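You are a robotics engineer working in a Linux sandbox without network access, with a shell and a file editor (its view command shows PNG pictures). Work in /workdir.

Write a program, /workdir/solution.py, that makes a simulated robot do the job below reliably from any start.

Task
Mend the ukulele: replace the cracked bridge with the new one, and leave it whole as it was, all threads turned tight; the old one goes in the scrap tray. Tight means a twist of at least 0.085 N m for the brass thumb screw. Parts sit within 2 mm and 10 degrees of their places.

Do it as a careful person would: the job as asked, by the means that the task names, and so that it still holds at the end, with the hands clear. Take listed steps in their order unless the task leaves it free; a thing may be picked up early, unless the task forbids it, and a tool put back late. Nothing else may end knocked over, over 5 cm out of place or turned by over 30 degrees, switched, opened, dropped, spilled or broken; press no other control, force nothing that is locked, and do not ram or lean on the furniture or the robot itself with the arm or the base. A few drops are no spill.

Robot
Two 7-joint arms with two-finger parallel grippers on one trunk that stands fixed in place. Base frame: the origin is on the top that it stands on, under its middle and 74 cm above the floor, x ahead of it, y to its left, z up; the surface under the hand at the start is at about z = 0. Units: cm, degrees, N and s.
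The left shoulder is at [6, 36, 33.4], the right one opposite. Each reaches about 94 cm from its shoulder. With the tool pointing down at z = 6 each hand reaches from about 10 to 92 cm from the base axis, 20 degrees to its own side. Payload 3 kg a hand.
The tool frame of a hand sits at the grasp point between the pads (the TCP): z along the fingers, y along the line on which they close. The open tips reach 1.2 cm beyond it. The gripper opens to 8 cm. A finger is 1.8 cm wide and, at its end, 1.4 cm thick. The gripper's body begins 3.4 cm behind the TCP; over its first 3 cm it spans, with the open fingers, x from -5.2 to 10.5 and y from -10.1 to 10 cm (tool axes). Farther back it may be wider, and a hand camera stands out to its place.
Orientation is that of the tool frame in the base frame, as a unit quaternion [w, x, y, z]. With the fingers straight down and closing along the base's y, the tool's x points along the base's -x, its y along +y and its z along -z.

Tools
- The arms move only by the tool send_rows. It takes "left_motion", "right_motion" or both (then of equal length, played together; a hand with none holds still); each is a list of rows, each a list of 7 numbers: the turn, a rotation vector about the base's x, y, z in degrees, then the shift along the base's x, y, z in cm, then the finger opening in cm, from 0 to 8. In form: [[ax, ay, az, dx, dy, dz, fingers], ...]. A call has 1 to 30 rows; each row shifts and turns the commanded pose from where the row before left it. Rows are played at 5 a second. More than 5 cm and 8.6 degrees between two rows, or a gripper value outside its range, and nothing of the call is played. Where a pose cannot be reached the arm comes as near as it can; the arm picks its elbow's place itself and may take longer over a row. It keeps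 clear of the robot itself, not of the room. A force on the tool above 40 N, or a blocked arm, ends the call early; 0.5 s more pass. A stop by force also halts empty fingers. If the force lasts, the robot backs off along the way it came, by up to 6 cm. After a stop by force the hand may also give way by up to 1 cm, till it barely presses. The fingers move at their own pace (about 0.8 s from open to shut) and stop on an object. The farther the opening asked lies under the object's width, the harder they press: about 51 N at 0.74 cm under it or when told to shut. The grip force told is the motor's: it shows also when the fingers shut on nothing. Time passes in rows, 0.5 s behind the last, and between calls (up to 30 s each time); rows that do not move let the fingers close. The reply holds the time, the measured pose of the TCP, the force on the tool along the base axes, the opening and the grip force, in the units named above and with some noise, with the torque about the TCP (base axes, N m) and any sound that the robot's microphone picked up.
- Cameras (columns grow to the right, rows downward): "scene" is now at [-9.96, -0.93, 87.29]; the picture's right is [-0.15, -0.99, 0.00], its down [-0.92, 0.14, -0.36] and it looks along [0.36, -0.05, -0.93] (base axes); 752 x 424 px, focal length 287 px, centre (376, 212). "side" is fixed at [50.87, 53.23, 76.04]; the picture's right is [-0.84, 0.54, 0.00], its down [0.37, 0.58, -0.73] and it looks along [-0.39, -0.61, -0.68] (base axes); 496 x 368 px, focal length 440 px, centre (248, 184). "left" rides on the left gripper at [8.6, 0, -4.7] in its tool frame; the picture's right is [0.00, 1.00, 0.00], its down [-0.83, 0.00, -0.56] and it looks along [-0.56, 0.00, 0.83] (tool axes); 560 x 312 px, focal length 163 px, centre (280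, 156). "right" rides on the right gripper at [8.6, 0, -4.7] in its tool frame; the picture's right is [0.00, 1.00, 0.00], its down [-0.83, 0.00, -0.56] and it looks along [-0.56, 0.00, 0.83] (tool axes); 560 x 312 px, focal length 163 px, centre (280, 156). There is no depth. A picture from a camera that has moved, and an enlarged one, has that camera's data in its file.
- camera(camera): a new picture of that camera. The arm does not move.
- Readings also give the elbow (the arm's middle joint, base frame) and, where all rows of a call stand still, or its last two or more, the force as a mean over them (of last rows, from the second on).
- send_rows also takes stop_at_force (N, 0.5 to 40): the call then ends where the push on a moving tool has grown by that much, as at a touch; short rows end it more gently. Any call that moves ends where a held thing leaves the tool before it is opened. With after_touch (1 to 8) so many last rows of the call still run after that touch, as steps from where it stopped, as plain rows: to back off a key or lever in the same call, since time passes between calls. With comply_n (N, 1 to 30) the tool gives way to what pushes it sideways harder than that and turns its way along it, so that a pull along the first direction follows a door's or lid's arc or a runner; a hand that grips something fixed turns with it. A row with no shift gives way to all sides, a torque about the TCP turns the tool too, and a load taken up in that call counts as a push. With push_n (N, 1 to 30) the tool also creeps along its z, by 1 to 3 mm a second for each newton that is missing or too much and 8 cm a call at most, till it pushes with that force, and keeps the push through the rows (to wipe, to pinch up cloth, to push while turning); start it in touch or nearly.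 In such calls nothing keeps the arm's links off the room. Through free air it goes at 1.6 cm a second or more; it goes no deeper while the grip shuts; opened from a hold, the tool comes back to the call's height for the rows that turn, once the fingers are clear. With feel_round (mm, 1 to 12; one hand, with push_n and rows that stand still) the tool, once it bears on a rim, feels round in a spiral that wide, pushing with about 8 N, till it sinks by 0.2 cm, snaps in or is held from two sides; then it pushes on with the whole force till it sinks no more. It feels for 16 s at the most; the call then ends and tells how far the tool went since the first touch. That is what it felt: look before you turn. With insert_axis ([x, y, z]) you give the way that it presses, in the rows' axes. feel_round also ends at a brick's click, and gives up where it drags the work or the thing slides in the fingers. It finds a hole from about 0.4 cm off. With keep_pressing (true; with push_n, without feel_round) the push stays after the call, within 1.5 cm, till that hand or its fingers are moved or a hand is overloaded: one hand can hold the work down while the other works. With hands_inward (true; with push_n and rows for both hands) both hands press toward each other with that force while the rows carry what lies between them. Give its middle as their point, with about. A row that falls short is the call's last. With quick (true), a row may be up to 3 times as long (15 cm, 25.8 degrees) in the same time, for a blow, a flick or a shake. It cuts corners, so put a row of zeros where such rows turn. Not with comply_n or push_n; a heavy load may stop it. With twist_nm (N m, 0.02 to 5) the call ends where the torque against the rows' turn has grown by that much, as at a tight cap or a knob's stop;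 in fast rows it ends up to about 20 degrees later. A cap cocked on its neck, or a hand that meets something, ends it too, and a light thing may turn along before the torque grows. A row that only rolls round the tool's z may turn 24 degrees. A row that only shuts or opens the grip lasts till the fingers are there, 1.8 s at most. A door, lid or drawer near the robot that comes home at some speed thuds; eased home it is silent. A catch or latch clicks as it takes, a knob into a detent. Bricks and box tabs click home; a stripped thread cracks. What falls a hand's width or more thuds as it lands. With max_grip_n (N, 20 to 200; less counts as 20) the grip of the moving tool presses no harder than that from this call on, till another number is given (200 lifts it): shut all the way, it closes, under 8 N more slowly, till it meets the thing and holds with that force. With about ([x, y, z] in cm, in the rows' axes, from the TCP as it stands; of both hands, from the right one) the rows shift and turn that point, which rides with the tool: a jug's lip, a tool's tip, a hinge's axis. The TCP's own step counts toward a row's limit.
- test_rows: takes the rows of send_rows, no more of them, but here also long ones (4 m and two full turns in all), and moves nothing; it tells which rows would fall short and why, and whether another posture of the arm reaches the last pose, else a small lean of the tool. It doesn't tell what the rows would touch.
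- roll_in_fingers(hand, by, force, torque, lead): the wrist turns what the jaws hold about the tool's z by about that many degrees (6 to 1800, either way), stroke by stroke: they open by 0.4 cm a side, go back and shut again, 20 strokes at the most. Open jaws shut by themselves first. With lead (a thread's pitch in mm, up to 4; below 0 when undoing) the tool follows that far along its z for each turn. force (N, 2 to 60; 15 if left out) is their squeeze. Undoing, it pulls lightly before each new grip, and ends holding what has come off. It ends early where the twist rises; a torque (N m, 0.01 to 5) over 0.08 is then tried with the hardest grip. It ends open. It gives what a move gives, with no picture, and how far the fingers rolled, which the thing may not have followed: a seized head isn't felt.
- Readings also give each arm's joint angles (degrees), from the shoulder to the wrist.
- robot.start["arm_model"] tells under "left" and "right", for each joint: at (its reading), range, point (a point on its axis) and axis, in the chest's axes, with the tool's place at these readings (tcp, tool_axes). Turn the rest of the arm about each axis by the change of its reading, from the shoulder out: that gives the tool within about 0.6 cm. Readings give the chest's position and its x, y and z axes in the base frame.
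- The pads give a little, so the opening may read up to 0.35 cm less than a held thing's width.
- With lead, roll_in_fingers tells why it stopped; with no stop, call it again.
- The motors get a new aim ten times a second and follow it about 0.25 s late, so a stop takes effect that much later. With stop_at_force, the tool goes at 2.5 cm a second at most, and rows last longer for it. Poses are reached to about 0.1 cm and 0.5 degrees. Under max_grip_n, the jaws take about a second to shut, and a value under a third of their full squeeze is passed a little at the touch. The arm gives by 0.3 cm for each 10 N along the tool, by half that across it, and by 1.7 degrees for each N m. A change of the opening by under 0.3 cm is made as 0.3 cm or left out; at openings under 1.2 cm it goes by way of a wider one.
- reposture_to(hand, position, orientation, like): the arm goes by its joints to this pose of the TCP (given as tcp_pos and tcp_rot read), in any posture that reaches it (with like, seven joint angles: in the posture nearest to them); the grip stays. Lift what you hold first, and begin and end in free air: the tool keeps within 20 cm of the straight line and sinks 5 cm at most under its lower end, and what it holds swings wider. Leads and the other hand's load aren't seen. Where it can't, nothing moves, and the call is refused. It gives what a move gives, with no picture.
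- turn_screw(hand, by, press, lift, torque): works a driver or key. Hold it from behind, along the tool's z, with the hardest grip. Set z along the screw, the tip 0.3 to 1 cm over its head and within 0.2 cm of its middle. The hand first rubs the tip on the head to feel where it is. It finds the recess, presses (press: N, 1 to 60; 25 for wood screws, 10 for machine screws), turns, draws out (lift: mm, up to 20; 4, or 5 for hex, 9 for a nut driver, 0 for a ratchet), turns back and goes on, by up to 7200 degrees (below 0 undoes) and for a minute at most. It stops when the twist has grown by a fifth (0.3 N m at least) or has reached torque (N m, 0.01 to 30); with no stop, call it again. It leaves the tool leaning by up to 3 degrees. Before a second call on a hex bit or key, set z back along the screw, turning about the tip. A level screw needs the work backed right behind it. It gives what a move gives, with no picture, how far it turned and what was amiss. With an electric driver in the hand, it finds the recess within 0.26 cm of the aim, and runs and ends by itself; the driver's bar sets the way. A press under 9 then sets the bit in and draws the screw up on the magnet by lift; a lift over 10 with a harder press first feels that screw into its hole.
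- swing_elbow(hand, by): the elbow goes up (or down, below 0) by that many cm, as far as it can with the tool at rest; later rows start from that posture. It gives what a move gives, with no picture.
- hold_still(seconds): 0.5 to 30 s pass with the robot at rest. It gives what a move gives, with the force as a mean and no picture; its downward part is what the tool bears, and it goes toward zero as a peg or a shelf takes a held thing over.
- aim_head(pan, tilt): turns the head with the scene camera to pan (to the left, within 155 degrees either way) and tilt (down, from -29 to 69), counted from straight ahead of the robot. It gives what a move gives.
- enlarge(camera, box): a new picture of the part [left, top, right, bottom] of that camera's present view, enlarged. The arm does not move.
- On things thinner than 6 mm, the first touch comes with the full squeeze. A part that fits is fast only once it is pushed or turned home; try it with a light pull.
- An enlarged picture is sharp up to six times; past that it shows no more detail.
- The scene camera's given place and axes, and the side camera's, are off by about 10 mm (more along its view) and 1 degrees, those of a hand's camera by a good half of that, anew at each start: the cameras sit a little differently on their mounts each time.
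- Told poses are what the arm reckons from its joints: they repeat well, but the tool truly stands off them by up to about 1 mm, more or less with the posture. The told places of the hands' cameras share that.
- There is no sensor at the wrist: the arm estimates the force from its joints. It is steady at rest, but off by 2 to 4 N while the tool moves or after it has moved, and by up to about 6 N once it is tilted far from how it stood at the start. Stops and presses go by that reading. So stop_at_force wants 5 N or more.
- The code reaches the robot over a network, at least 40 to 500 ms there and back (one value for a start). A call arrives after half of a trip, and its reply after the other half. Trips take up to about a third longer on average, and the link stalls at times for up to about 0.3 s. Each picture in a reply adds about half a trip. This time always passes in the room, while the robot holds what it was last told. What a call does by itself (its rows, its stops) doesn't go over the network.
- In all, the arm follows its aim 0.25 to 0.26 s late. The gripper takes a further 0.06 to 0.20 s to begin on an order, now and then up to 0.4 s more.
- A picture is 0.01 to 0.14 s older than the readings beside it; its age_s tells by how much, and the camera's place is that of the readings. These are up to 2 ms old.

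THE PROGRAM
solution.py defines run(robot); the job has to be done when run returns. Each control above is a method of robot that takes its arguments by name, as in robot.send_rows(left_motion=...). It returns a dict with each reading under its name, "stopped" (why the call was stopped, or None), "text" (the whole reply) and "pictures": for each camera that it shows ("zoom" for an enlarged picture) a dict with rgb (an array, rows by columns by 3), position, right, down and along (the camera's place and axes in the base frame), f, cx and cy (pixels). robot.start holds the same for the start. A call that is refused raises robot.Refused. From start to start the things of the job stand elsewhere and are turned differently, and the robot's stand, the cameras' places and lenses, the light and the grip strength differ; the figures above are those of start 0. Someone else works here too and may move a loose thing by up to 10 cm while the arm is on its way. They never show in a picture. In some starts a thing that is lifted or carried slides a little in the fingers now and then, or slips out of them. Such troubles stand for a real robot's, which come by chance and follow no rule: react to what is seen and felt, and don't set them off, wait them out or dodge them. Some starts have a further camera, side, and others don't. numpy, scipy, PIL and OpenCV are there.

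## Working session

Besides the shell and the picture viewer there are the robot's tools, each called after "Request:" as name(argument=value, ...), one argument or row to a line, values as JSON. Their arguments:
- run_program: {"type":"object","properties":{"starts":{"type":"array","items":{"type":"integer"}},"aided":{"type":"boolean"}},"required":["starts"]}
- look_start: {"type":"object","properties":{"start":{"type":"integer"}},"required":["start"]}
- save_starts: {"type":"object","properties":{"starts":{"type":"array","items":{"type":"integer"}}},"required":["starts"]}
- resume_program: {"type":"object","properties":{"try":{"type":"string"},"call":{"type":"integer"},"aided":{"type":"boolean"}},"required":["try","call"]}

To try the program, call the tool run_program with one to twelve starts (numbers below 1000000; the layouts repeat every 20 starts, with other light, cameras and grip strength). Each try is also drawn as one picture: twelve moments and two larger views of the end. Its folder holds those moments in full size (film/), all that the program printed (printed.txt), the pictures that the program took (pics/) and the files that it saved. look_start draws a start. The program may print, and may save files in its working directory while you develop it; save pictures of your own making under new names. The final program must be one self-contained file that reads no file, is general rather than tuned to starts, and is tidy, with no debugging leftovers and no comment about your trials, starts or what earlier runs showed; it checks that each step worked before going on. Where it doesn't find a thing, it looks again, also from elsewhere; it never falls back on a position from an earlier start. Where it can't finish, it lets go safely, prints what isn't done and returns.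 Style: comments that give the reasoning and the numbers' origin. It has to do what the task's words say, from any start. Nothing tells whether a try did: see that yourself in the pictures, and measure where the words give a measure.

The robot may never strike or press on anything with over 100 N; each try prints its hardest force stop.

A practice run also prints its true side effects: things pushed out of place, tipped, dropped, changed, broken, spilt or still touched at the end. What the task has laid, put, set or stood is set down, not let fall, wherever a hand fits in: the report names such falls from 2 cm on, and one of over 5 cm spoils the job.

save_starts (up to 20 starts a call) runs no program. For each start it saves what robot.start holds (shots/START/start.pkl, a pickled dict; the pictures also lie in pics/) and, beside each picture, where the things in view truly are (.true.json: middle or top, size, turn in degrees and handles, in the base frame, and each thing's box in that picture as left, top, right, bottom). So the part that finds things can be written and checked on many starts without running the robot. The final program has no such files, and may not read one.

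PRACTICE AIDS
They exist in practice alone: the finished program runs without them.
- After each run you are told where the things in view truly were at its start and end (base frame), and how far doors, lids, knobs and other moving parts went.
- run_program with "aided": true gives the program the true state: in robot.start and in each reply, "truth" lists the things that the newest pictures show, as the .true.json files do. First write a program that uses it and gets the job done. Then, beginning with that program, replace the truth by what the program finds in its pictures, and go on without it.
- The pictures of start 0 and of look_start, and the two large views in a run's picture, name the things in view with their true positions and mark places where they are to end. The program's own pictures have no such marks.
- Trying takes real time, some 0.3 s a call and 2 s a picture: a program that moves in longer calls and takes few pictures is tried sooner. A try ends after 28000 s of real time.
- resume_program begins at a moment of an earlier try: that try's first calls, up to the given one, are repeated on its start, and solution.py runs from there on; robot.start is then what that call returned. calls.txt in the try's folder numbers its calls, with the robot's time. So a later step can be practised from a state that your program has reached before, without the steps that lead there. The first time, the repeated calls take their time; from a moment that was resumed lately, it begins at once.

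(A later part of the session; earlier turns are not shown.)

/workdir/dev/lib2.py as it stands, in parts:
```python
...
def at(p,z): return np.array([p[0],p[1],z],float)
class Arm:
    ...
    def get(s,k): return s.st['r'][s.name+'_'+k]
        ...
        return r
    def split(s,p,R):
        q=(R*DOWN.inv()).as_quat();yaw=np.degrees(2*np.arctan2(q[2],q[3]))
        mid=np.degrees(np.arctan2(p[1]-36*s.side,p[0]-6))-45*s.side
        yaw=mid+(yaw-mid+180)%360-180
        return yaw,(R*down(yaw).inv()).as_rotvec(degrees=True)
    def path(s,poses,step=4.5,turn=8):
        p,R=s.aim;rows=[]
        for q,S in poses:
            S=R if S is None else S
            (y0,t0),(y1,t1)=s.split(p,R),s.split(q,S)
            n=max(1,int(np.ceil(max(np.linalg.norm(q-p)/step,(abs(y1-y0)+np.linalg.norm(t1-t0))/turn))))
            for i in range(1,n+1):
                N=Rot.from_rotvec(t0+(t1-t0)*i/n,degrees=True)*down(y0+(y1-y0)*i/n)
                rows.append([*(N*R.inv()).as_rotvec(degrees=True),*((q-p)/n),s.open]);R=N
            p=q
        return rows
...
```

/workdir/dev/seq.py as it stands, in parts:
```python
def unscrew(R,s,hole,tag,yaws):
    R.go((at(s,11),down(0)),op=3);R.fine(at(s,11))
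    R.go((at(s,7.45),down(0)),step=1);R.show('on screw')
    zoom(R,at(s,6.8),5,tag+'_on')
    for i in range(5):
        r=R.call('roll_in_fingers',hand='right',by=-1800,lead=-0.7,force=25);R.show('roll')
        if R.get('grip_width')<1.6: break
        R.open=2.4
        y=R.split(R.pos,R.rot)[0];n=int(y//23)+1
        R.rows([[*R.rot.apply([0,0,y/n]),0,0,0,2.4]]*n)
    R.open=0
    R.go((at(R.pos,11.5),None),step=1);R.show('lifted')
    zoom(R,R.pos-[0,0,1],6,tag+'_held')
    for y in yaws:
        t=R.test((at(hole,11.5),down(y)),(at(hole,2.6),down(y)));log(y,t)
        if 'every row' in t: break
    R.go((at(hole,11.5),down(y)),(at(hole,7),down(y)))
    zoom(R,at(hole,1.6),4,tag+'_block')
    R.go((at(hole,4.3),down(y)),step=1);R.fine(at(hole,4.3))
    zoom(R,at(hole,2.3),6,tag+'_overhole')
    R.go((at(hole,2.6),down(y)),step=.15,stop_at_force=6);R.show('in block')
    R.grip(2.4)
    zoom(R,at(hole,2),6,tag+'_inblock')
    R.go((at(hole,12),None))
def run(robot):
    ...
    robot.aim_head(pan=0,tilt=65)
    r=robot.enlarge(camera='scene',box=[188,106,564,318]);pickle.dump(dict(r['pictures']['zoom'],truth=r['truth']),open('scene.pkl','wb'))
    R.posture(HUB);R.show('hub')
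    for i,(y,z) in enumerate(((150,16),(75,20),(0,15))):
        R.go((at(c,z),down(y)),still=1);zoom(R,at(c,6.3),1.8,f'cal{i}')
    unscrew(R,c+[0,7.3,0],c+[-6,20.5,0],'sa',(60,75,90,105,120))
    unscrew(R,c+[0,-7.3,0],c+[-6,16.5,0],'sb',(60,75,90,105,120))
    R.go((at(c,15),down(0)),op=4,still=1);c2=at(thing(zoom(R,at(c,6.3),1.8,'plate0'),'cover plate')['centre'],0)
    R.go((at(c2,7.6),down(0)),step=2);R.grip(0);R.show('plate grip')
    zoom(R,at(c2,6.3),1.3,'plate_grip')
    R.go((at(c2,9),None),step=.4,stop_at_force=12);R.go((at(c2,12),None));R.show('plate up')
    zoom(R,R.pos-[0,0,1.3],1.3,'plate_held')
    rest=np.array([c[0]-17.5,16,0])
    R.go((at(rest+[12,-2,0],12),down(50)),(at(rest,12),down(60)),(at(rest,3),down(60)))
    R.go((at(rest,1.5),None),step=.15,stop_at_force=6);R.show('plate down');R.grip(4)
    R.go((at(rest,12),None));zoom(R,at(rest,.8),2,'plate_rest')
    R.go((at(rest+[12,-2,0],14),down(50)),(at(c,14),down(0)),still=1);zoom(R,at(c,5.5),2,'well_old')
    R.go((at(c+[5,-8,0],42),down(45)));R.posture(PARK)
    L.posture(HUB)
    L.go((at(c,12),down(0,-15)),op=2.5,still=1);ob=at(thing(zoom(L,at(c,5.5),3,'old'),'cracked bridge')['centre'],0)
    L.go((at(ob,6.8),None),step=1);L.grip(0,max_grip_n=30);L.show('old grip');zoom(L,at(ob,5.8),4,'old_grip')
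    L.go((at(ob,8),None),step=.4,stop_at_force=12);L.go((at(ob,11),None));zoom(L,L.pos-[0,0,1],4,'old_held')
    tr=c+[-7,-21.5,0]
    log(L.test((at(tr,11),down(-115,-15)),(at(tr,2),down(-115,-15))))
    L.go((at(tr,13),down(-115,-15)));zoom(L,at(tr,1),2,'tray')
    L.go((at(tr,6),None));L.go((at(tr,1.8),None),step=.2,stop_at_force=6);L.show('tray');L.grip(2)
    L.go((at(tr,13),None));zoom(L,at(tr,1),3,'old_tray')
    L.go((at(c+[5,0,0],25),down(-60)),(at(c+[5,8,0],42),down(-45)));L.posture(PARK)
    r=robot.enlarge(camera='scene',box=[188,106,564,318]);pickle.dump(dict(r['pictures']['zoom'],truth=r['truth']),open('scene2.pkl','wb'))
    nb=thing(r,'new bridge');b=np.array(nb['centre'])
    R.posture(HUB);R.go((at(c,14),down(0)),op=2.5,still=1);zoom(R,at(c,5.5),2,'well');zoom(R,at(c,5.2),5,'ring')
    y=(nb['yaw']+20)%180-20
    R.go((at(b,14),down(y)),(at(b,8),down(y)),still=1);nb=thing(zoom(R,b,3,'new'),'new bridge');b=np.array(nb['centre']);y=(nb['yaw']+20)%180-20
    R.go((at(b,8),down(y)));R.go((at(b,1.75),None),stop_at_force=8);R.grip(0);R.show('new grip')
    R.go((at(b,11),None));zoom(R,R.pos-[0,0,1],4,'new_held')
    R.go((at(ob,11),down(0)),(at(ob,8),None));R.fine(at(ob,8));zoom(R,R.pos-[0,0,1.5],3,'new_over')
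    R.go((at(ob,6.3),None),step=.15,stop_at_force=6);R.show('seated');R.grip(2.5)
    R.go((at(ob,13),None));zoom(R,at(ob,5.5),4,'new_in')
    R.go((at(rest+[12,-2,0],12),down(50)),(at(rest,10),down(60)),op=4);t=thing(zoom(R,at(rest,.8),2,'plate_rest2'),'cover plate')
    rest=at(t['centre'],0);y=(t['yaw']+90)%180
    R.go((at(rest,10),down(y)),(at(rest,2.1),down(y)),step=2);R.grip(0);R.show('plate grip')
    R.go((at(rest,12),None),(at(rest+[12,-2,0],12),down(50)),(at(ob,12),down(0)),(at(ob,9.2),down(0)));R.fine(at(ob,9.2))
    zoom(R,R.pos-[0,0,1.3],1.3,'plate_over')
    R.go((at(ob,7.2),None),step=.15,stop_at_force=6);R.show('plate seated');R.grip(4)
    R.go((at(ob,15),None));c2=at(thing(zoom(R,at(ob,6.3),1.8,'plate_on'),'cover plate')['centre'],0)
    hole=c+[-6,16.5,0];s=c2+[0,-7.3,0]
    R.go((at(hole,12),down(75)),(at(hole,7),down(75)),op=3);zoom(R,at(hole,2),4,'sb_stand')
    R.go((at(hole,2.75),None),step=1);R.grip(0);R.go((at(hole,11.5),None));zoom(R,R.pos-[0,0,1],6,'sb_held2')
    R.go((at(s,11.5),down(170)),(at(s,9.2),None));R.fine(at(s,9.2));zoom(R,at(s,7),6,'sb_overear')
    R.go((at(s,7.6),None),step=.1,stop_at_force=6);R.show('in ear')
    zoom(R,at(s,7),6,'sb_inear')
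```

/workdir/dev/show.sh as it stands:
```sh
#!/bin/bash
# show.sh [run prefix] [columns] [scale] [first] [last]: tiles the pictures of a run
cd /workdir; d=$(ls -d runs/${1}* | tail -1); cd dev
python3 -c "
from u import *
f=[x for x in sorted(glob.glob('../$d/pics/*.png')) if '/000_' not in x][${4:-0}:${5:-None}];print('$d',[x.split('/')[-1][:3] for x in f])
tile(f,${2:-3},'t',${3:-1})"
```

```bash
cd /workdir; cat runs/009_start{7,2}/log.txt; tail -4 runs/009_start7/calls.txt; ls -l --time-style=full-iso runs/009*/{log.txt,scene.pkl,sa_on.pkl,film.png} | cut -c30-
```

```text
hub 15.4 [31.96 -2.72 44.18] 52.1 [-0.3  0. ] F [0.1, -1.6, 1.5] Tz 0.02 w 3.01 0.1 [ 51 -25   1 128   0  77   0] 
   pic cal0 [('cover', [22.0, -2.0, 6.6], -90.0, 0), ('crack', [22.0, -2.0, 5.8], -90.0, 0)]
   pic cal1 [('cover', [22.0, -2.0, 6.6], -90.0, 0), ('crack', [22.0, -2.0, 5.8], -90.0, 0)]
   pic cal2 [('cover', [22.0, -2.0, 6.6], -90.0, 0), ('crack', [22.0, -2.0, 5.8], -90.0, 0)]
  fine [ 0.03 -0.04  0.02]
  fine [ 0.04 -0.03 -0.15]
  fine [-0.08  0.   -0.05]
on screw 29.5 [21.99  5.24  7.56] -0.3 [-0.  -0.1] F [-0.4, -2.1, 3.5] Tz 0.13 w 3.01 0.4 [ 52  14  15 148 -12  19  78] 
   pic sa_on [('brass', [22.0, 5.3, 6.2], -90.0, 0)]
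roll 95.4 [21.99  5.14  7.8 ] -59.7 [ 0.2 -0.1] F [-0.1, 0.6, 1.0] Tz 0.06 w 2.2 0.1 [  -4   36   65  143  -63   37 -188] ['fingers rolled: -1020.0', 'strokes: 6']
hub 14.9 [31.95 -2.72 44.22] 52.2 [-0.1  0.1] F [0.2, 0.3, 0.4] Tz 0.18 w 3.01 0.0 [ 51 -25   1 128   0  77  -1] 
   pic cal0 [('cover', [32.0, -2.0, 6.6], -90.0, 0), ('crack', [32.0, -2.0, 5.8], -90.0, 0)]
   pic cal1 [('cover', [32.0, -2.0, 6.6], -90.0, 0), ('crack', [32.0, -2.0, 5.8], -90.0, 0)]
   pic cal2 [('cover', [32.0, -2.0, 6.6], -90.0, 0), ('crack', [32.0, -2.0, 5.8], -90.0, 0)]
  fine [ 0.07 -0.1  -0.01]
  fine [-0.02  0.03 -0.18]
  fine [-0.02  0.02 -0.01]
on screw 27.9 [31.99  5.22  7.52] -0.1 [-0.2 -0.1] F [0.5, 0.0, 1.4] Tz 0.27 w 3.01 0.0 [ 59  19  -1 139   1  22  58] 
   pic sa_on [('brass', [32.0, 5.3, 6.2], -90.0, 0)]
roll 92.6 [31.87  5.14  7.79] -69.6 [ 0.1 -0.1] F [-0.9, 0.8, -0.7] Tz 0.33 w 2.19 0.0 [  -5   36   58  135  -56   37 -194] ['fingers rolled: -1010.0', 'strokes: 6']
17 28.1 s send_rows
18 29.5 s send_rows
19 29.8 s enlarge
20 95.4 s roll_in_fingers
582 1970-01-01 00:00:00.000000000 +0000 runs/009_start2/film.png
812 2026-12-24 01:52:15.210370456 +0000 runs/009_start2/log.txt
276 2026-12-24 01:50:33.687610028 +0000 runs/009_start2/sa_on.pkl
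843 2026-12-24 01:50:13.964185334 +0000 runs/009_start2/scene.pkl
269 1970-01-01 00:00:00.000000000 +0000 runs/009_start3/film.png
782 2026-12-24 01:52:25.570369991 +0000 runs/009_start3/log.txt
276 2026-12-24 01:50:36.975856213 +0000 runs/009_start3/sa_on.pkl
843 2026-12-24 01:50:17.021401709 +0000 runs/009_start3/scene.pkl
231 1970-01-01 00:00:00.000000000 +0000 runs/009_start7/film.png
813 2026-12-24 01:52:27.882369887 +0000 runs/009_start7/log.txt
276 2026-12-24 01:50:37.640158122 +0000 runs/009_start7/sa_on.pkl
843 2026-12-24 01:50:14.978739563 +0000 runs/009_start7/scene.pkl
```

```bash
cd /workdir; python3 - <<'E'
s=open('dev/lib2.py').read()
s=s.replace("""    def split(s,p,R):""","""    def split(s,p,R,now=True):""")
s=s.replace("""p[0]-6))-45*s.side""","""p[0]-6))+(s.get('joint angles')[6] if now else -45)*s.side""")
s=s.replace("""        p,R=s.aim;rows=[]
""","""        p,R=s.aim;rows=[];y1,t1=s.split(p,R)
""")
s=s.replace("""            S=R if S is None else S
            (y0,t0),(y1,t1)=s.split(p,R),s.split(q,S)
""","""            y0,t0=y1,t1
            if S is not None: y1,t1=s.split(q,S,False)
""")
open('dev/lib2.py','w').write(s)
s=open('dev/seq.py').read()
s=s.replace('at(s,7.45)','at(s,7.7)').replace('at(c2,7.6)','at(c2,7.8)').replace('at(ob,6.8)','at(ob,7.1)').replace('at(b,1.75)','at(b,1.9)').replace('at(rest,2.1)','at(rest,2.3)').replace('at(hole,2.75)','at(hole,3.0)')
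open('dev/seq.py','w').write(s)
E
cat dev/lib2.py dev/seq.py > solution.py
```

```text
(no output)
```

Request:
run_program(
  starts=[7,3,2],
  aided=true,
)

```text
start 7: the program ran to its end; ended at 484 s after 143 calls; force stops 1, the hardest at 40 N; side effects: rz screw is still touched; picture: runs/010_start7/film.png
truly, at the start (base frame, cm): new bridge middle [31.2, 20.3, 0.8], turned 81.0 degrees; cover plate middle [22.0, -2.0, 6.6], turned -90.0 degrees; brass thumb screw middle [22.0, 5.3, 6.2], turned -90.0 degrees; brass thumb screw middle [22.0, -9.3, 6.2], turned -90.0 degrees; cracked bridge middle [22.0, -2.0, 5.8], turned -90.0 degrees; scrap tray top [14.0, -25.5, 0.4], turned 90.0 degrees; resonator leaflet middle [47.6, -11.0, 13.3], turned -79.0 degrees; polish bottle middle [27.5, -53.5, 4.1], turned -90.0 degrees; resonator ukulele middle [22.0, -17.7, 3.9], turned -90.0 degrees; scrap tray middle [14.0, -25.5, 1.1], turned -90.0 degrees; oil vial middle [21.0, -54.5, 3.0], turned -90.0 degrees; duster middle [43.9, -64.3, 2.5], its own corners [[45.1, -54.6, 0.1], [40.9, -63.3, 0.1], [43.8, -70.9, 0.1], [42.7, -60.4, 4.2]], 16% lying open; pickup leaflet middle [52.9, 50.0, 13.3], turned -90.0 degrees
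truly, at the end (base frame, cm): new bridge middle [31.1, 20.4, 0.8], turned 81.0 degrees; cover plate middle [22.0, -2.3, 6.6], turned -90.0 degrees; brass thumb screw middle [15.9, 18.5, 1.6], turned -164.0 degrees; brass thumb screw middle [22.0, -9.5, 6.8], turned 4.0 degrees; cracked bridge middle [15.1, -23.4, 1.2], turned 155.0 degrees; scrap tray top [14.0, -25.5, 0.4], turned 90.0 degrees; resonator ukulele middle [22.0, -17.9, 3.9], turned -90.0 degrees; scrap tray middle [14.0, -25.5, 1.1], turned -90.0 degrees; resonator leaflet middle [47.6, -11.0, 13.3], turned -79.0 degrees; polish bottle middle [27.5, -53.5, 4.1], turned -90.0 degrees

start 3: the program crashed; ended at 394 s after 125 calls; force stops 10, the hardest at 58 N; side effects: rz body tipped; rz body was pushed out of place; rz body is still touched; rz cover is still touched; picture: runs/010_start3/film.png
truly, at the start (base frame, cm): new bridge middle [27.7, 20.9, 0.8], turned 159.0 degrees; cover plate middle [22.0, 3.0, 6.6], turned -90.0 degrees; brass thumb screw middle [22.0, 10.3, 6.2], turned -90.0 degrees; brass thumb screw middle [22.0, -4.3, 6.2], turned -90.0 degrees; cracked bridge middle [22.0, 3.0, 5.8], turned -90.0 degrees; scrap tray top [14.0, -20.5, 0.4], turned 90.0 degrees; resonator leaflet middle [46.0, 6.8, 13.3], turned -95.0 degrees; pickup leaflet middle [52.9, 55.0, 13.3], turned -90.0 degrees; black screw coil middle [32.5, 44.0, 0.6], turned -90.0 degrees
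truly, at the end (base frame, cm): new bridge middle [27.7, 20.9, 0.8], turned 159.0 degrees; cover plate middle [26.6, 1.6, 11.3], turned -68.0 degrees; brass thumb screw middle [16.0, 23.5, 1.6], turned -135.0 degrees; brass thumb screw middle [29.1, -5.2, 10.6], turned 141.0 degrees; cracked bridge middle [25.2, 0.9, 10.8], turned -66.0 degrees; scrap tray top [14.0, -20.5, 0.4], turned 90.0 degrees; resonator ukulele middle [30.9, -13.7, 8.9], turned -62.0 degrees; resonator leaflet middle [46.0, 6.8, 13.3], turned -95.0 degrees; scrap tray middle [14.0, -20.5, 1.1], turned -90.0 degrees; black screw coil middle [32.5, 44.0, 0.6], turned -90.0 degrees
Traceback (most recent call last):
  File "solution.py", line 170, in run
    R.go((at(rest,12),None),(at(rest+[12,-2,0],12),down(50)),(at(ob,12),down(0)),(at(ob,9.2),down(0)));R.fine(at(ob,9.2))
                                                                                                       ~~~~~~^^^^^^^^^^^^
  File "solution.py", line 64, in fine
    s.rows([[0,0,0,e[0],e[1],.15*(-1)**i,s.open]]);
    ~~~~~~^^^^^^^^^^^^^^^^^^^^^^^^^^^^^^^^^^^^^^^^
  File "solution.py", line 29, in rows
    r=s.call('send_rows',**{s.name+'_motion':[[float(v) for v in r] for r in rows]},**k)
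  File "solution.py", line 23, in call
    r=getattr(s.robot,tool)(**k)
Refused: row 1 steps farther than a row can; nothing moved

start 2: the program ran to its end; ended at 469 s after 141 calls; force stops 1, the hardest at 40 N; side effects: rz screw is still touched; picture: runs/010_start2/film.png
truly, at the start (base frame, cm): new bridge middle [42.8, 21.3, 0.8], turned 93.0 degrees; cover plate middle [32.0, -2.0, 6.6], turned -90.0 degrees; brass thumb screw middle [32.0, 5.3, 6.2], turned -90.0 degrees; brass thumb screw middle [32.0, -9.3, 6.2], turned -90.0 degrees; cracked bridge middle [32.0, -2.0, 5.8], turned -90.0 degrees; scrap tray top [24.0, -25.5, 0.4], turned 90.0 degrees; resonator leaflet middle [60.0, -17.9, 13.3], turned -98.0 degrees; polish bottle middle [37.5, -53.5, 4.1], turned -90.0 degrees; resonator ukulele middle [32.0, -17.7, 3.9], turned -90.0 degrees; scrap tray middle [24.0, -25.5, 1.1], turned -90.0 degrees; pickup leaflet middle [62.9, 50.0, 13.3], turned -90.0 degrees; oil vial middle [31.0, -54.5, 3.0], turned -90.0 degrees; black screw coil middle [42.5, 39.0, 0.6], turned -90.0 degrees; duster middle [53.9, -64.3, 2.5], its own corners [[55.1, -54.6, 0.1], [50.9, -63.3, 0.1], [53.8, -70.9, 0.1], [52.7, -60.4, 4.2]], 16% lying open
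truly, at the end (base frame, cm): new bridge middle [42.6, 21.3, 0.8], turned 93.0 degrees; cover plate middle [32.0, -2.3, 6.6], turned -90.0 degrees; brass thumb screw middle [26.0, 18.5, 1.6], turned -173.0 degrees; brass thumb screw middle [31.9, -9.5, 6.7], turned -89.0 degrees; cracked bridge middle [25.0, -23.3, 1.2], turned 155.0 degrees; scrap tray top [24.0, -25.5, 0.4], turned 90.0 degrees; resonator ukulele middle [31.8, -17.8, 3.9], turned -91.0 degrees; scrap tray middle [24.0, -25.5, 1.1], turned -90.0 degrees; resonator leaflet middle [60.0, -17.9, 13.3], turned -98.0 degrees; polish bottle middle [37.5, -53.5, 4.1], turned -90.0 degrees
```

```bash
cd /workdir; grep -v fine runs/010_start7/log.txt | cut -c1-230
```

```text
hub 15.4 [31.9  -2.7  44.25] 52.2 [ 0.1 -0.1] F [0.6, -1.9, 2.0] Tz 0.05 w 3.01 0.0 [ 51 -25   1 128   0  77   0] 
   pic cal0 [('cover', [22.0, -2.0, 6.6], -90.0, 0), ('crack', [22.0, -2.0, 5.8], -90.0, 0)]
   pic cal1 [('cover', [22.0, -2.0, 6.6], -90.0, 0), ('crack', [22.0, -2.0, 5.8], -90.0, 0)]
   pic cal2 [('cover', [22.0, -2.0, 6.6], -90.0, 0), ('crack', [22.0, -2.0, 5.8], -90.0, 0)]
on screw 28.7 [22.06  5.35  7.74] -0.2 [0.1 0.1] F [-1.4, -1.6, 0.5] Tz 0.05 w 3.01 0.0 [ 52  14  15 148 -11  19  77] 
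   pic sa_on [('brass', [22.0, 5.3, 6.2], -90.0, 0)]
roll 94.5 [21.96  5.07  7.87] 299.7 [-0.  -0.3] F [-1.0, -2.4, 0.9] Tz -0.01 w 2.2 0.1 [  -4   36   65  143  -62   38 -188] ['fingers rolled: -1020.0', 'strokes: 6']
roll 163.7 [21.86  5.15  8.09] 300.0 [ 0.7 -0.9] F [-1.6, -2.3, -0.1] Tz 0.24 w 2.18 0.0 [  -4   35   65  144  -63   36 -187] ['fingers rolled: -1020.0', 'strokes: 6']
!!roll_in_fingers 177.7 [21.83  5.14  8.72] 300.0 [ 0.8 -0.6] F [-0.3, -1.9, -2.3] Tz -0.01 w 1.28 23.5 [  -6   34   66  144  -61   36 -188] ['fingers rolled: -300.0', 'strokes: 2', 'stopped: it has come off its thread and is stil
roll 177.7 [21.83  5.14  8.72] 300.0 [ 0.8 -0.6] F [-0.3, -1.9, -2.3] Tz -0.01 w 1.28 23.5 [  -6   34   66  144  -61   36 -188] ['fingers rolled: -300.0', 'strokes: 2', 'stopped: it has come off its thread and is still held']
lifted 178.8 [21.81  5.08 11.49] 300.0 [ 0.8 -0.7] F [0.0, -2.5, -2.9] Tz 0.04 w 1.25 39.0 [ -12   32   74  145  -56   38 -192] 
   pic sa_held [('brass', [21.8, 5.0, 10.1], 76.0, 2)]
60 every row is in reach
   pic sa_block []
   pic sa_overhole [('brass', [15.9, 18.5, 3.0], -164.0, 1)]
!!send_rows 193.4 [15.93 18.45  2.97] 59.9 [0. 0.] F [-0.6, -0.3, 2.0] Tz 0.04 w 1.25 39.3 [ 57  35  20 123 -27  26  38] ["stopped in row 13 (right hand): the force on the tool changed by as much as was asked; the commanded pose n
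in block 193.4 [15.93 18.45  2.97] 59.9 [0. 0.] F [-0.6, -0.3, 2.0] Tz 0.04 w 1.25 39.3 [ 57  35  20 123 -27  26  38] ["stopped in row 13 (right hand): the force on the tool changed by as much as was asked; the commanded pose now 
   pic sa_inblock [('brass', [15.9, 18.5, 1.6], -164.0, 0)]
on screw 200.0 [22.02 -9.26  7.77] 0.0 [-0.1 -0.2] F [-0.7, -2.1, -0.4] Tz 0.02 w 2.97 0.0 [ 36   0  23 171   0   9  60] 
   pic sb_on [('brass', [22.0, -9.5, 6.2], -89.0, 0)]
roll 263.5 [22.02 -9.53  8.05] 239.9 [0.1 0.1] F [-0.5, -2.8, -0.6] Tz 0.11 w 2.18 0.0 [  43   -1   17  172    3   10 -183] ['fingers rolled: -960.0', 'strokes: 6']
roll 330.4 [22.03 -9.52  8.23] 239.9 [-0.2 -0.1] F [-1.1, -2.3, 0.0] Tz 0.12 w 2.2 0.1 [  44   -2   16  172    2   10 -182] ['fingers rolled: -960.0', 'strokes: 6']
!!roll_in_fingers 355.7 [22.04 -9.41  8.83] 240.2 [-0.3 -0. ] F [1.5, -1.8, -1.2] Tz -0.04 w 1.3 25.0 [  46   -4   14  172    3   12 -183] ['fingers rolled: -420.0', 'strokes: 3', 'stopped: it has come off its thread and is still 
roll 355.7 [22.04 -9.41  8.83] 240.2 [-0.3 -0. ] F [1.5, -1.8, -1.2] Tz -0.04 w 1.3 25.0 [  46   -4   14  172    3   12 -183] ['fingers rolled: -420.0', 'strokes: 3', 'stopped: it has come off its thread and is still held']
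lifted 356.9 [21.99 -9.46 11.53] 240.2 [-0.3 -0. ] F [-1.0, -1.1, 0.2] Tz -0.11 w 1.3 24.7 [  48  -11   13  172    7   19 -186] 
   pic sb_held [('brass', [21.9, -9.6, 10.0], 88.0, 1)]
60 every row is in reach
   pic sb_block []
   pic sb_overhole [('brass', [16.0, 14.5, 2.9], -92.0, 0)]
!!send_rows 369.3 [16.03 14.5   3.1 ] 60.1 [0.1 0.1] F [0.9, -3.5, -0.3] Tz 0.16 w 1.3 24.6 [ 65  29  11 132 -16  20  30] ["stopped in row 12 (right hand): the force on the tool changed by as much as was asked; the commanded pose 
in block 369.3 [16.03 14.5   3.1 ] 60.1 [0.1 0.1] F [0.9, -3.5, -0.3] Tz 0.16 w 1.3 24.6 [ 65  29  11 132 -16  20  30] ["stopped in row 12 (right hand): the force on the tool changed by as much as was asked; the commanded pose now
   pic sb_inblock [('brass', [16.0, 14.5, 1.6], -92.0, 0)]
   pic plate0 [('cover', [21.9, -2.2, 6.6], -89.0, 0), ('crack', [21.9, -2.2, 5.8], -89.0, 0)]
plate grip 376.3 [21.83 -2.15  7.86] 0.2 [0. 0.] F [1.2, -1.8, 1.2] Tz 0.14 w 2.11 39.0 [ 52   6  11 160  -5  14  68] 
   pic plate_grip [('cover', [21.9, -2.2, 6.6], -89.0, 0), ('crack', [21.9, -2.2, 5.8], -89.0, 0)]
plate up 378.6 [21.82 -2.15 12.05] 0.2 [0. 0.] F [0.2, -2.0, -3.1] Tz -0.01 w 2.11 39.6 [ 52  -3  13 161   2  22  63] 
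   pic plate_held [('cover', [21.9, -2.2, 10.8], -89.0, 0)]
!!send_rows 384.5 [ 4.44 16.05  2.38] 60.3 [-0.1  0.1] F [-0.6, -2.6, 1.6] Tz 0.07 w 2.11 38.6 [ 53  37  34 128 -46  28  63] ["stopped in row 8 (right hand): the force on the tool changed by as much as was asked; the commanded pos
plate down 384.5 [ 4.44 16.05  2.38] 60.3 [-0.1  0.1] F [-0.6, -2.6, 1.6] Tz 0.07 w 2.11 38.6 [ 53  37  34 128 -46  28  63] ["stopped in row 8 (right hand): the force on the tool changed by as much as was asked; the commanded pose
   pic plate_rest [('cover', [4.4, 16.1, 1.1], -30.0, 0)]
   pic well_old [('crack', [21.9, -2.2, 5.8], -89.0, 0)]
   pic old [('crack', [21.9, -2.2, 5.8], -89.0, 0)]
old grip 405.6 [21.89 -2.19  7.2 ] -0.2 [  0.1 -15.1] F [-0.1, -0.4, 0.1] Tz 0.1 w 0.4 38.9 [ 52  12  12 151 -58  19 119] 
   pic old_grip [('crack', [21.9, -2.1, 5.8], -90.0, 0)]
   pic old_held [('crack', [21.9, -2.1, 9.7], -90.0, 0)]
every row is in reach
   pic tray []
!!send_rows 416.0 [ 15.09 -23.44   4.26] -115.3 [-13.2   6.2] F [-0.1, -2.4, 1.5] Tz -0.05 w 0.4 38.9 [ 43  42  33 120 -40  16 -10] ["stopped in row 11 (left hand): the force on the tool changed by as much as was asked; the comman
tray 416.0 [ 15.09 -23.44   4.26] -115.3 [-13.2   6.2] F [-0.1, -2.4, 1.5] Tz -0.05 w 0.4 38.9 [ 43  42  33 120 -40  16 -10] ["stopped in row 11 (left hand): the force on the tool changed by as much as was asked; the commanded pos
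   pic old_tray [('crack', [15.1, -23.4, 1.2], 155.0, 0)]
   pic well []
   pic ring []
   pic new [('new b', [31.2, 20.3, 0.8], 81.0, 0)]
!!send_rows 439.6 [31.31 20.34  2.85] 81.2 [0.2 0.3] F [0.2, -2.2, -0.7] Tz 0.07 w 2.53 0.0 [ 48  41  18 110 -21  32  -2] ["stopped in row 2 (right hand): the force on the tool changed by as much as was asked; the commanded pose n
new grip 440.8 [31.31 20.34  2.85] 81.2 [0.2 0.3] F [-0.1, -2.2, -1.6] Tz 0.01 w 0.0 28.9 [ 48  41  18 110 -21  32  -2] 
   pic new_held []
   pic new_over []
seated 450.4 [21.83 -2.27  6.39] 0.1 [-0.2  0.1] F [-0.9, -1.1, 1.4] Tz 0.22 w 0.0 28.8 [ 50  10  12 160 -10  11  72] 
!!send_rows 451.4 [21.86 -2.15  6.57] 0.1 [-0.1  0.2] F [-0.5, -2.7, 2.2] Tz 0.04 w 1.5 0.2 [ 50   9  13 160  -9  12  71] ['stops so far: 1, the hardest at 40 N', 'stopped in row 1 (right hand): the force on the tool passed its li
   pic new_in []
   pic plate_rest2 [('cover', [4.4, 16.1, 1.1], -30.0, 0)]
plate grip 458.6 [ 4.36 16.    2.31] 60.0 [0.1 0.1] F [-1.1, -1.3, 1.5] Tz 0.06 w 2.11 39.0 [ 53  38  34 128 -47  28  64] ['stops so far: 1, the hardest at 40 N']
   pic plate_over [('cover', [22.0, -2.2, 8.1], -90.0, 0)]
!!send_rows 467.4 [21.88 -2.22  7.81] 0.0 [0. 0.] F [0.2, -0.3, 1.8] Tz 0.09 w 2.11 39.1 [ 21   8  38 160 -21  15  80] ['stops so far: 1, the hardest at 40 N', "stopped in row 12 (right hand): the force on the tool changed by as m
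plate seated 467.4 [21.88 -2.22  7.81] 0.0 [0. 0.] F [0.2, -0.3, 1.8] Tz 0.09 w 2.11 39.1 [ 21   8  38 160 -21  15  80] ['stops so far: 1, the hardest at 40 N', "stopped in row 12 (right hand): the force on the tool changed by as 
   pic plate_on [('cover', [22.0, -2.3, 6.6], -90.0, 0)]
   pic sb_stand [('brass', [16.0, 14.5, 1.6], -92.0, 0)]
   pic sb_held2 [('brass', [15.9, 14.5, 10.0], -91.0, 0)]
   pic sb_overear [('brass', [21.9, -9.6, 7.7], 4.0, 1)]
!!send_rows 484.2 [22.09 -9.55  8.25] 170.1 [-0.  -0.1] F [-0.9, -2.6, 2.6] Tz 0.06 w 1.25 38.7 [-44  10  91 169 -42  15 -83] ['stops so far: 1, the hardest at 40 N', "stopped in row 12 (right hand): the force on the tool changed 
in ear 484.2 [22.09 -9.55  8.25] 170.1 [-0.  -0.1] F [-0.9, -2.6, 2.6] Tz 0.06 w 1.25 38.7 [-44  10  91 169 -42  15 -83] ['stops so far: 1, the hardest at 40 N', "stopped in row 12 (right hand): the force on the tool changed by as
   pic sb_inear [('brass', [22.0, -9.5, 6.8], 4.0, 0)]
```

```bash
cd /workdir; grep -v 'fine\|!!roll' runs/010_start3/log.txt | sed -n '15,26p' | cut -c1-330; grep -h '!!send' runs/010_start7/log.txt | sed -n '5,6p' | cut -c110-;  grep  '^tray\|^new grip\|^seated' runs/010_start2/log.txt | cut -c1-160; dev/show.sh 010_start7 5 .6
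```

```text
   pic sa_block []
   pic sa_overhole [('brass', [16.0, 23.5, 3.0], -135.0, 0)]
!!send_rows 197.2 [15.95 23.54  3.  ] 90.3 [ 0.  -0.2] F [-1.0, 0.1, 0.0] Tz 0.09 w 1.25 52.1 [ 57  41  23 112 -29  32  10] ["stopped in row 13 (right hand): the force on the tool changed by as much as was asked; the commanded pose now lies on the row's line, as far along as the tool got"]
in block 197.2 [15.95 23.54  3.  ] 90.3 [ 0.  -0.2] F [-1.0, 0.1, 0.0] Tz 0.09 w 1.25 52.1 [ 57  41  23 112 -29  32  10] ["stopped in row 13 (right hand): the force on the tool changed by as much as was asked; the commanded pose now lies on the row's line, as far along as the tool got"]
   pic sa_inblock [('brass', [16.0, 23.5, 1.6], -135.0, 0)]
on screw 207.2 [22.06 -4.33  7.83] -0.3 [-0.1 -0.1] F [-0.8, -2.9, 6.6] Tz 0.03 w 3.07 1.0 [ 43   4  19 164  -7  12  69] 
   pic sb_on [('brass', [22.0, -4.5, 6.2], -90.0, 0)]
roll 271.6 [21.97 -4.53  8.74] 228.2 [-0. -0.] F [-0.8, -0.4, 0.1] Tz 0.17 w 0.08 0.1 [ -12    7   69  163  -24   16 -148] ['stops so far: 1, the hardest at 40 N', 'stopped: the force on the tool passed its limit at 40 N (the readings are from after the stop); the commanded pose is now the measured one', 'fingers rolled: -920.0'
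lifted 272.9 [21.94 -4.53 11.45] 228.2 [-0.1 -0. ] F [-0.2, -0.6, -2.1] Tz -0.12 w 0.08 0.2 [ -54   10  110  164  -26   22 -147] ['stops so far: 1, the hardest at 40 N']
   pic sb_held []
60 right hand would fall short: row 6 (row 6: the arm would meet the robot's body; short by 7.4 cm and 0.0 degrees; no clear posture reaches the last pose from here; it does with the tool turned by [-4.0, 15.0, 0.0] degrees about the base axes)
75 every row is in reach
-21  32  -2] ["stopped in row 2 (right hand): the force on the tool changed by as much as was asked; the commanded pose now lies on the row's line, as far along as the tool got"]
 -9  12  71] ['stops so far: 1, the hardest at 40 N', 'stopped in row 1 (right hand): the force on the tool passed its limit at 40 N (the readings are from after the stop); the commanded pose is now the measured one']
tray 400.7 [ 25.06 -23.32   4.35] -115.0 [-13.6   6.6] F [-0.4, 1.5, 1.9] Tz -0.09 w 0.4 29.4 [ 30  48  39 114 -42  22 -20] ["stopped in row 11 (left hand): the
new grip 425.3 [42.85 21.2   2.82] 93.2 [-0.   0.2] F [0.1, 0.3, 1.1] Tz 0.2 w 0.0 36.0 [ 43  49  16  93 -19  40 -25] 
seated 434.2 [32.07 -2.19  6.29] 0.0 [0.1 0.5] F [0.3, 0.7, 2.1] Tz 0.19 w 0.0 35.3 [ 46  15   5 150  -3  16  54] 
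runs/010_start7 ['007', '012', '014', '017', '022', '032', '036', '042', '045', '051', '061', '064', '069', '072', '075', '079', '082', '087', '089', '095', '098', '101', '104', '110', '113', '116', '117', '119', '125', '130', '134', '136', '144', '148', '150', '154', '158', '160']
```

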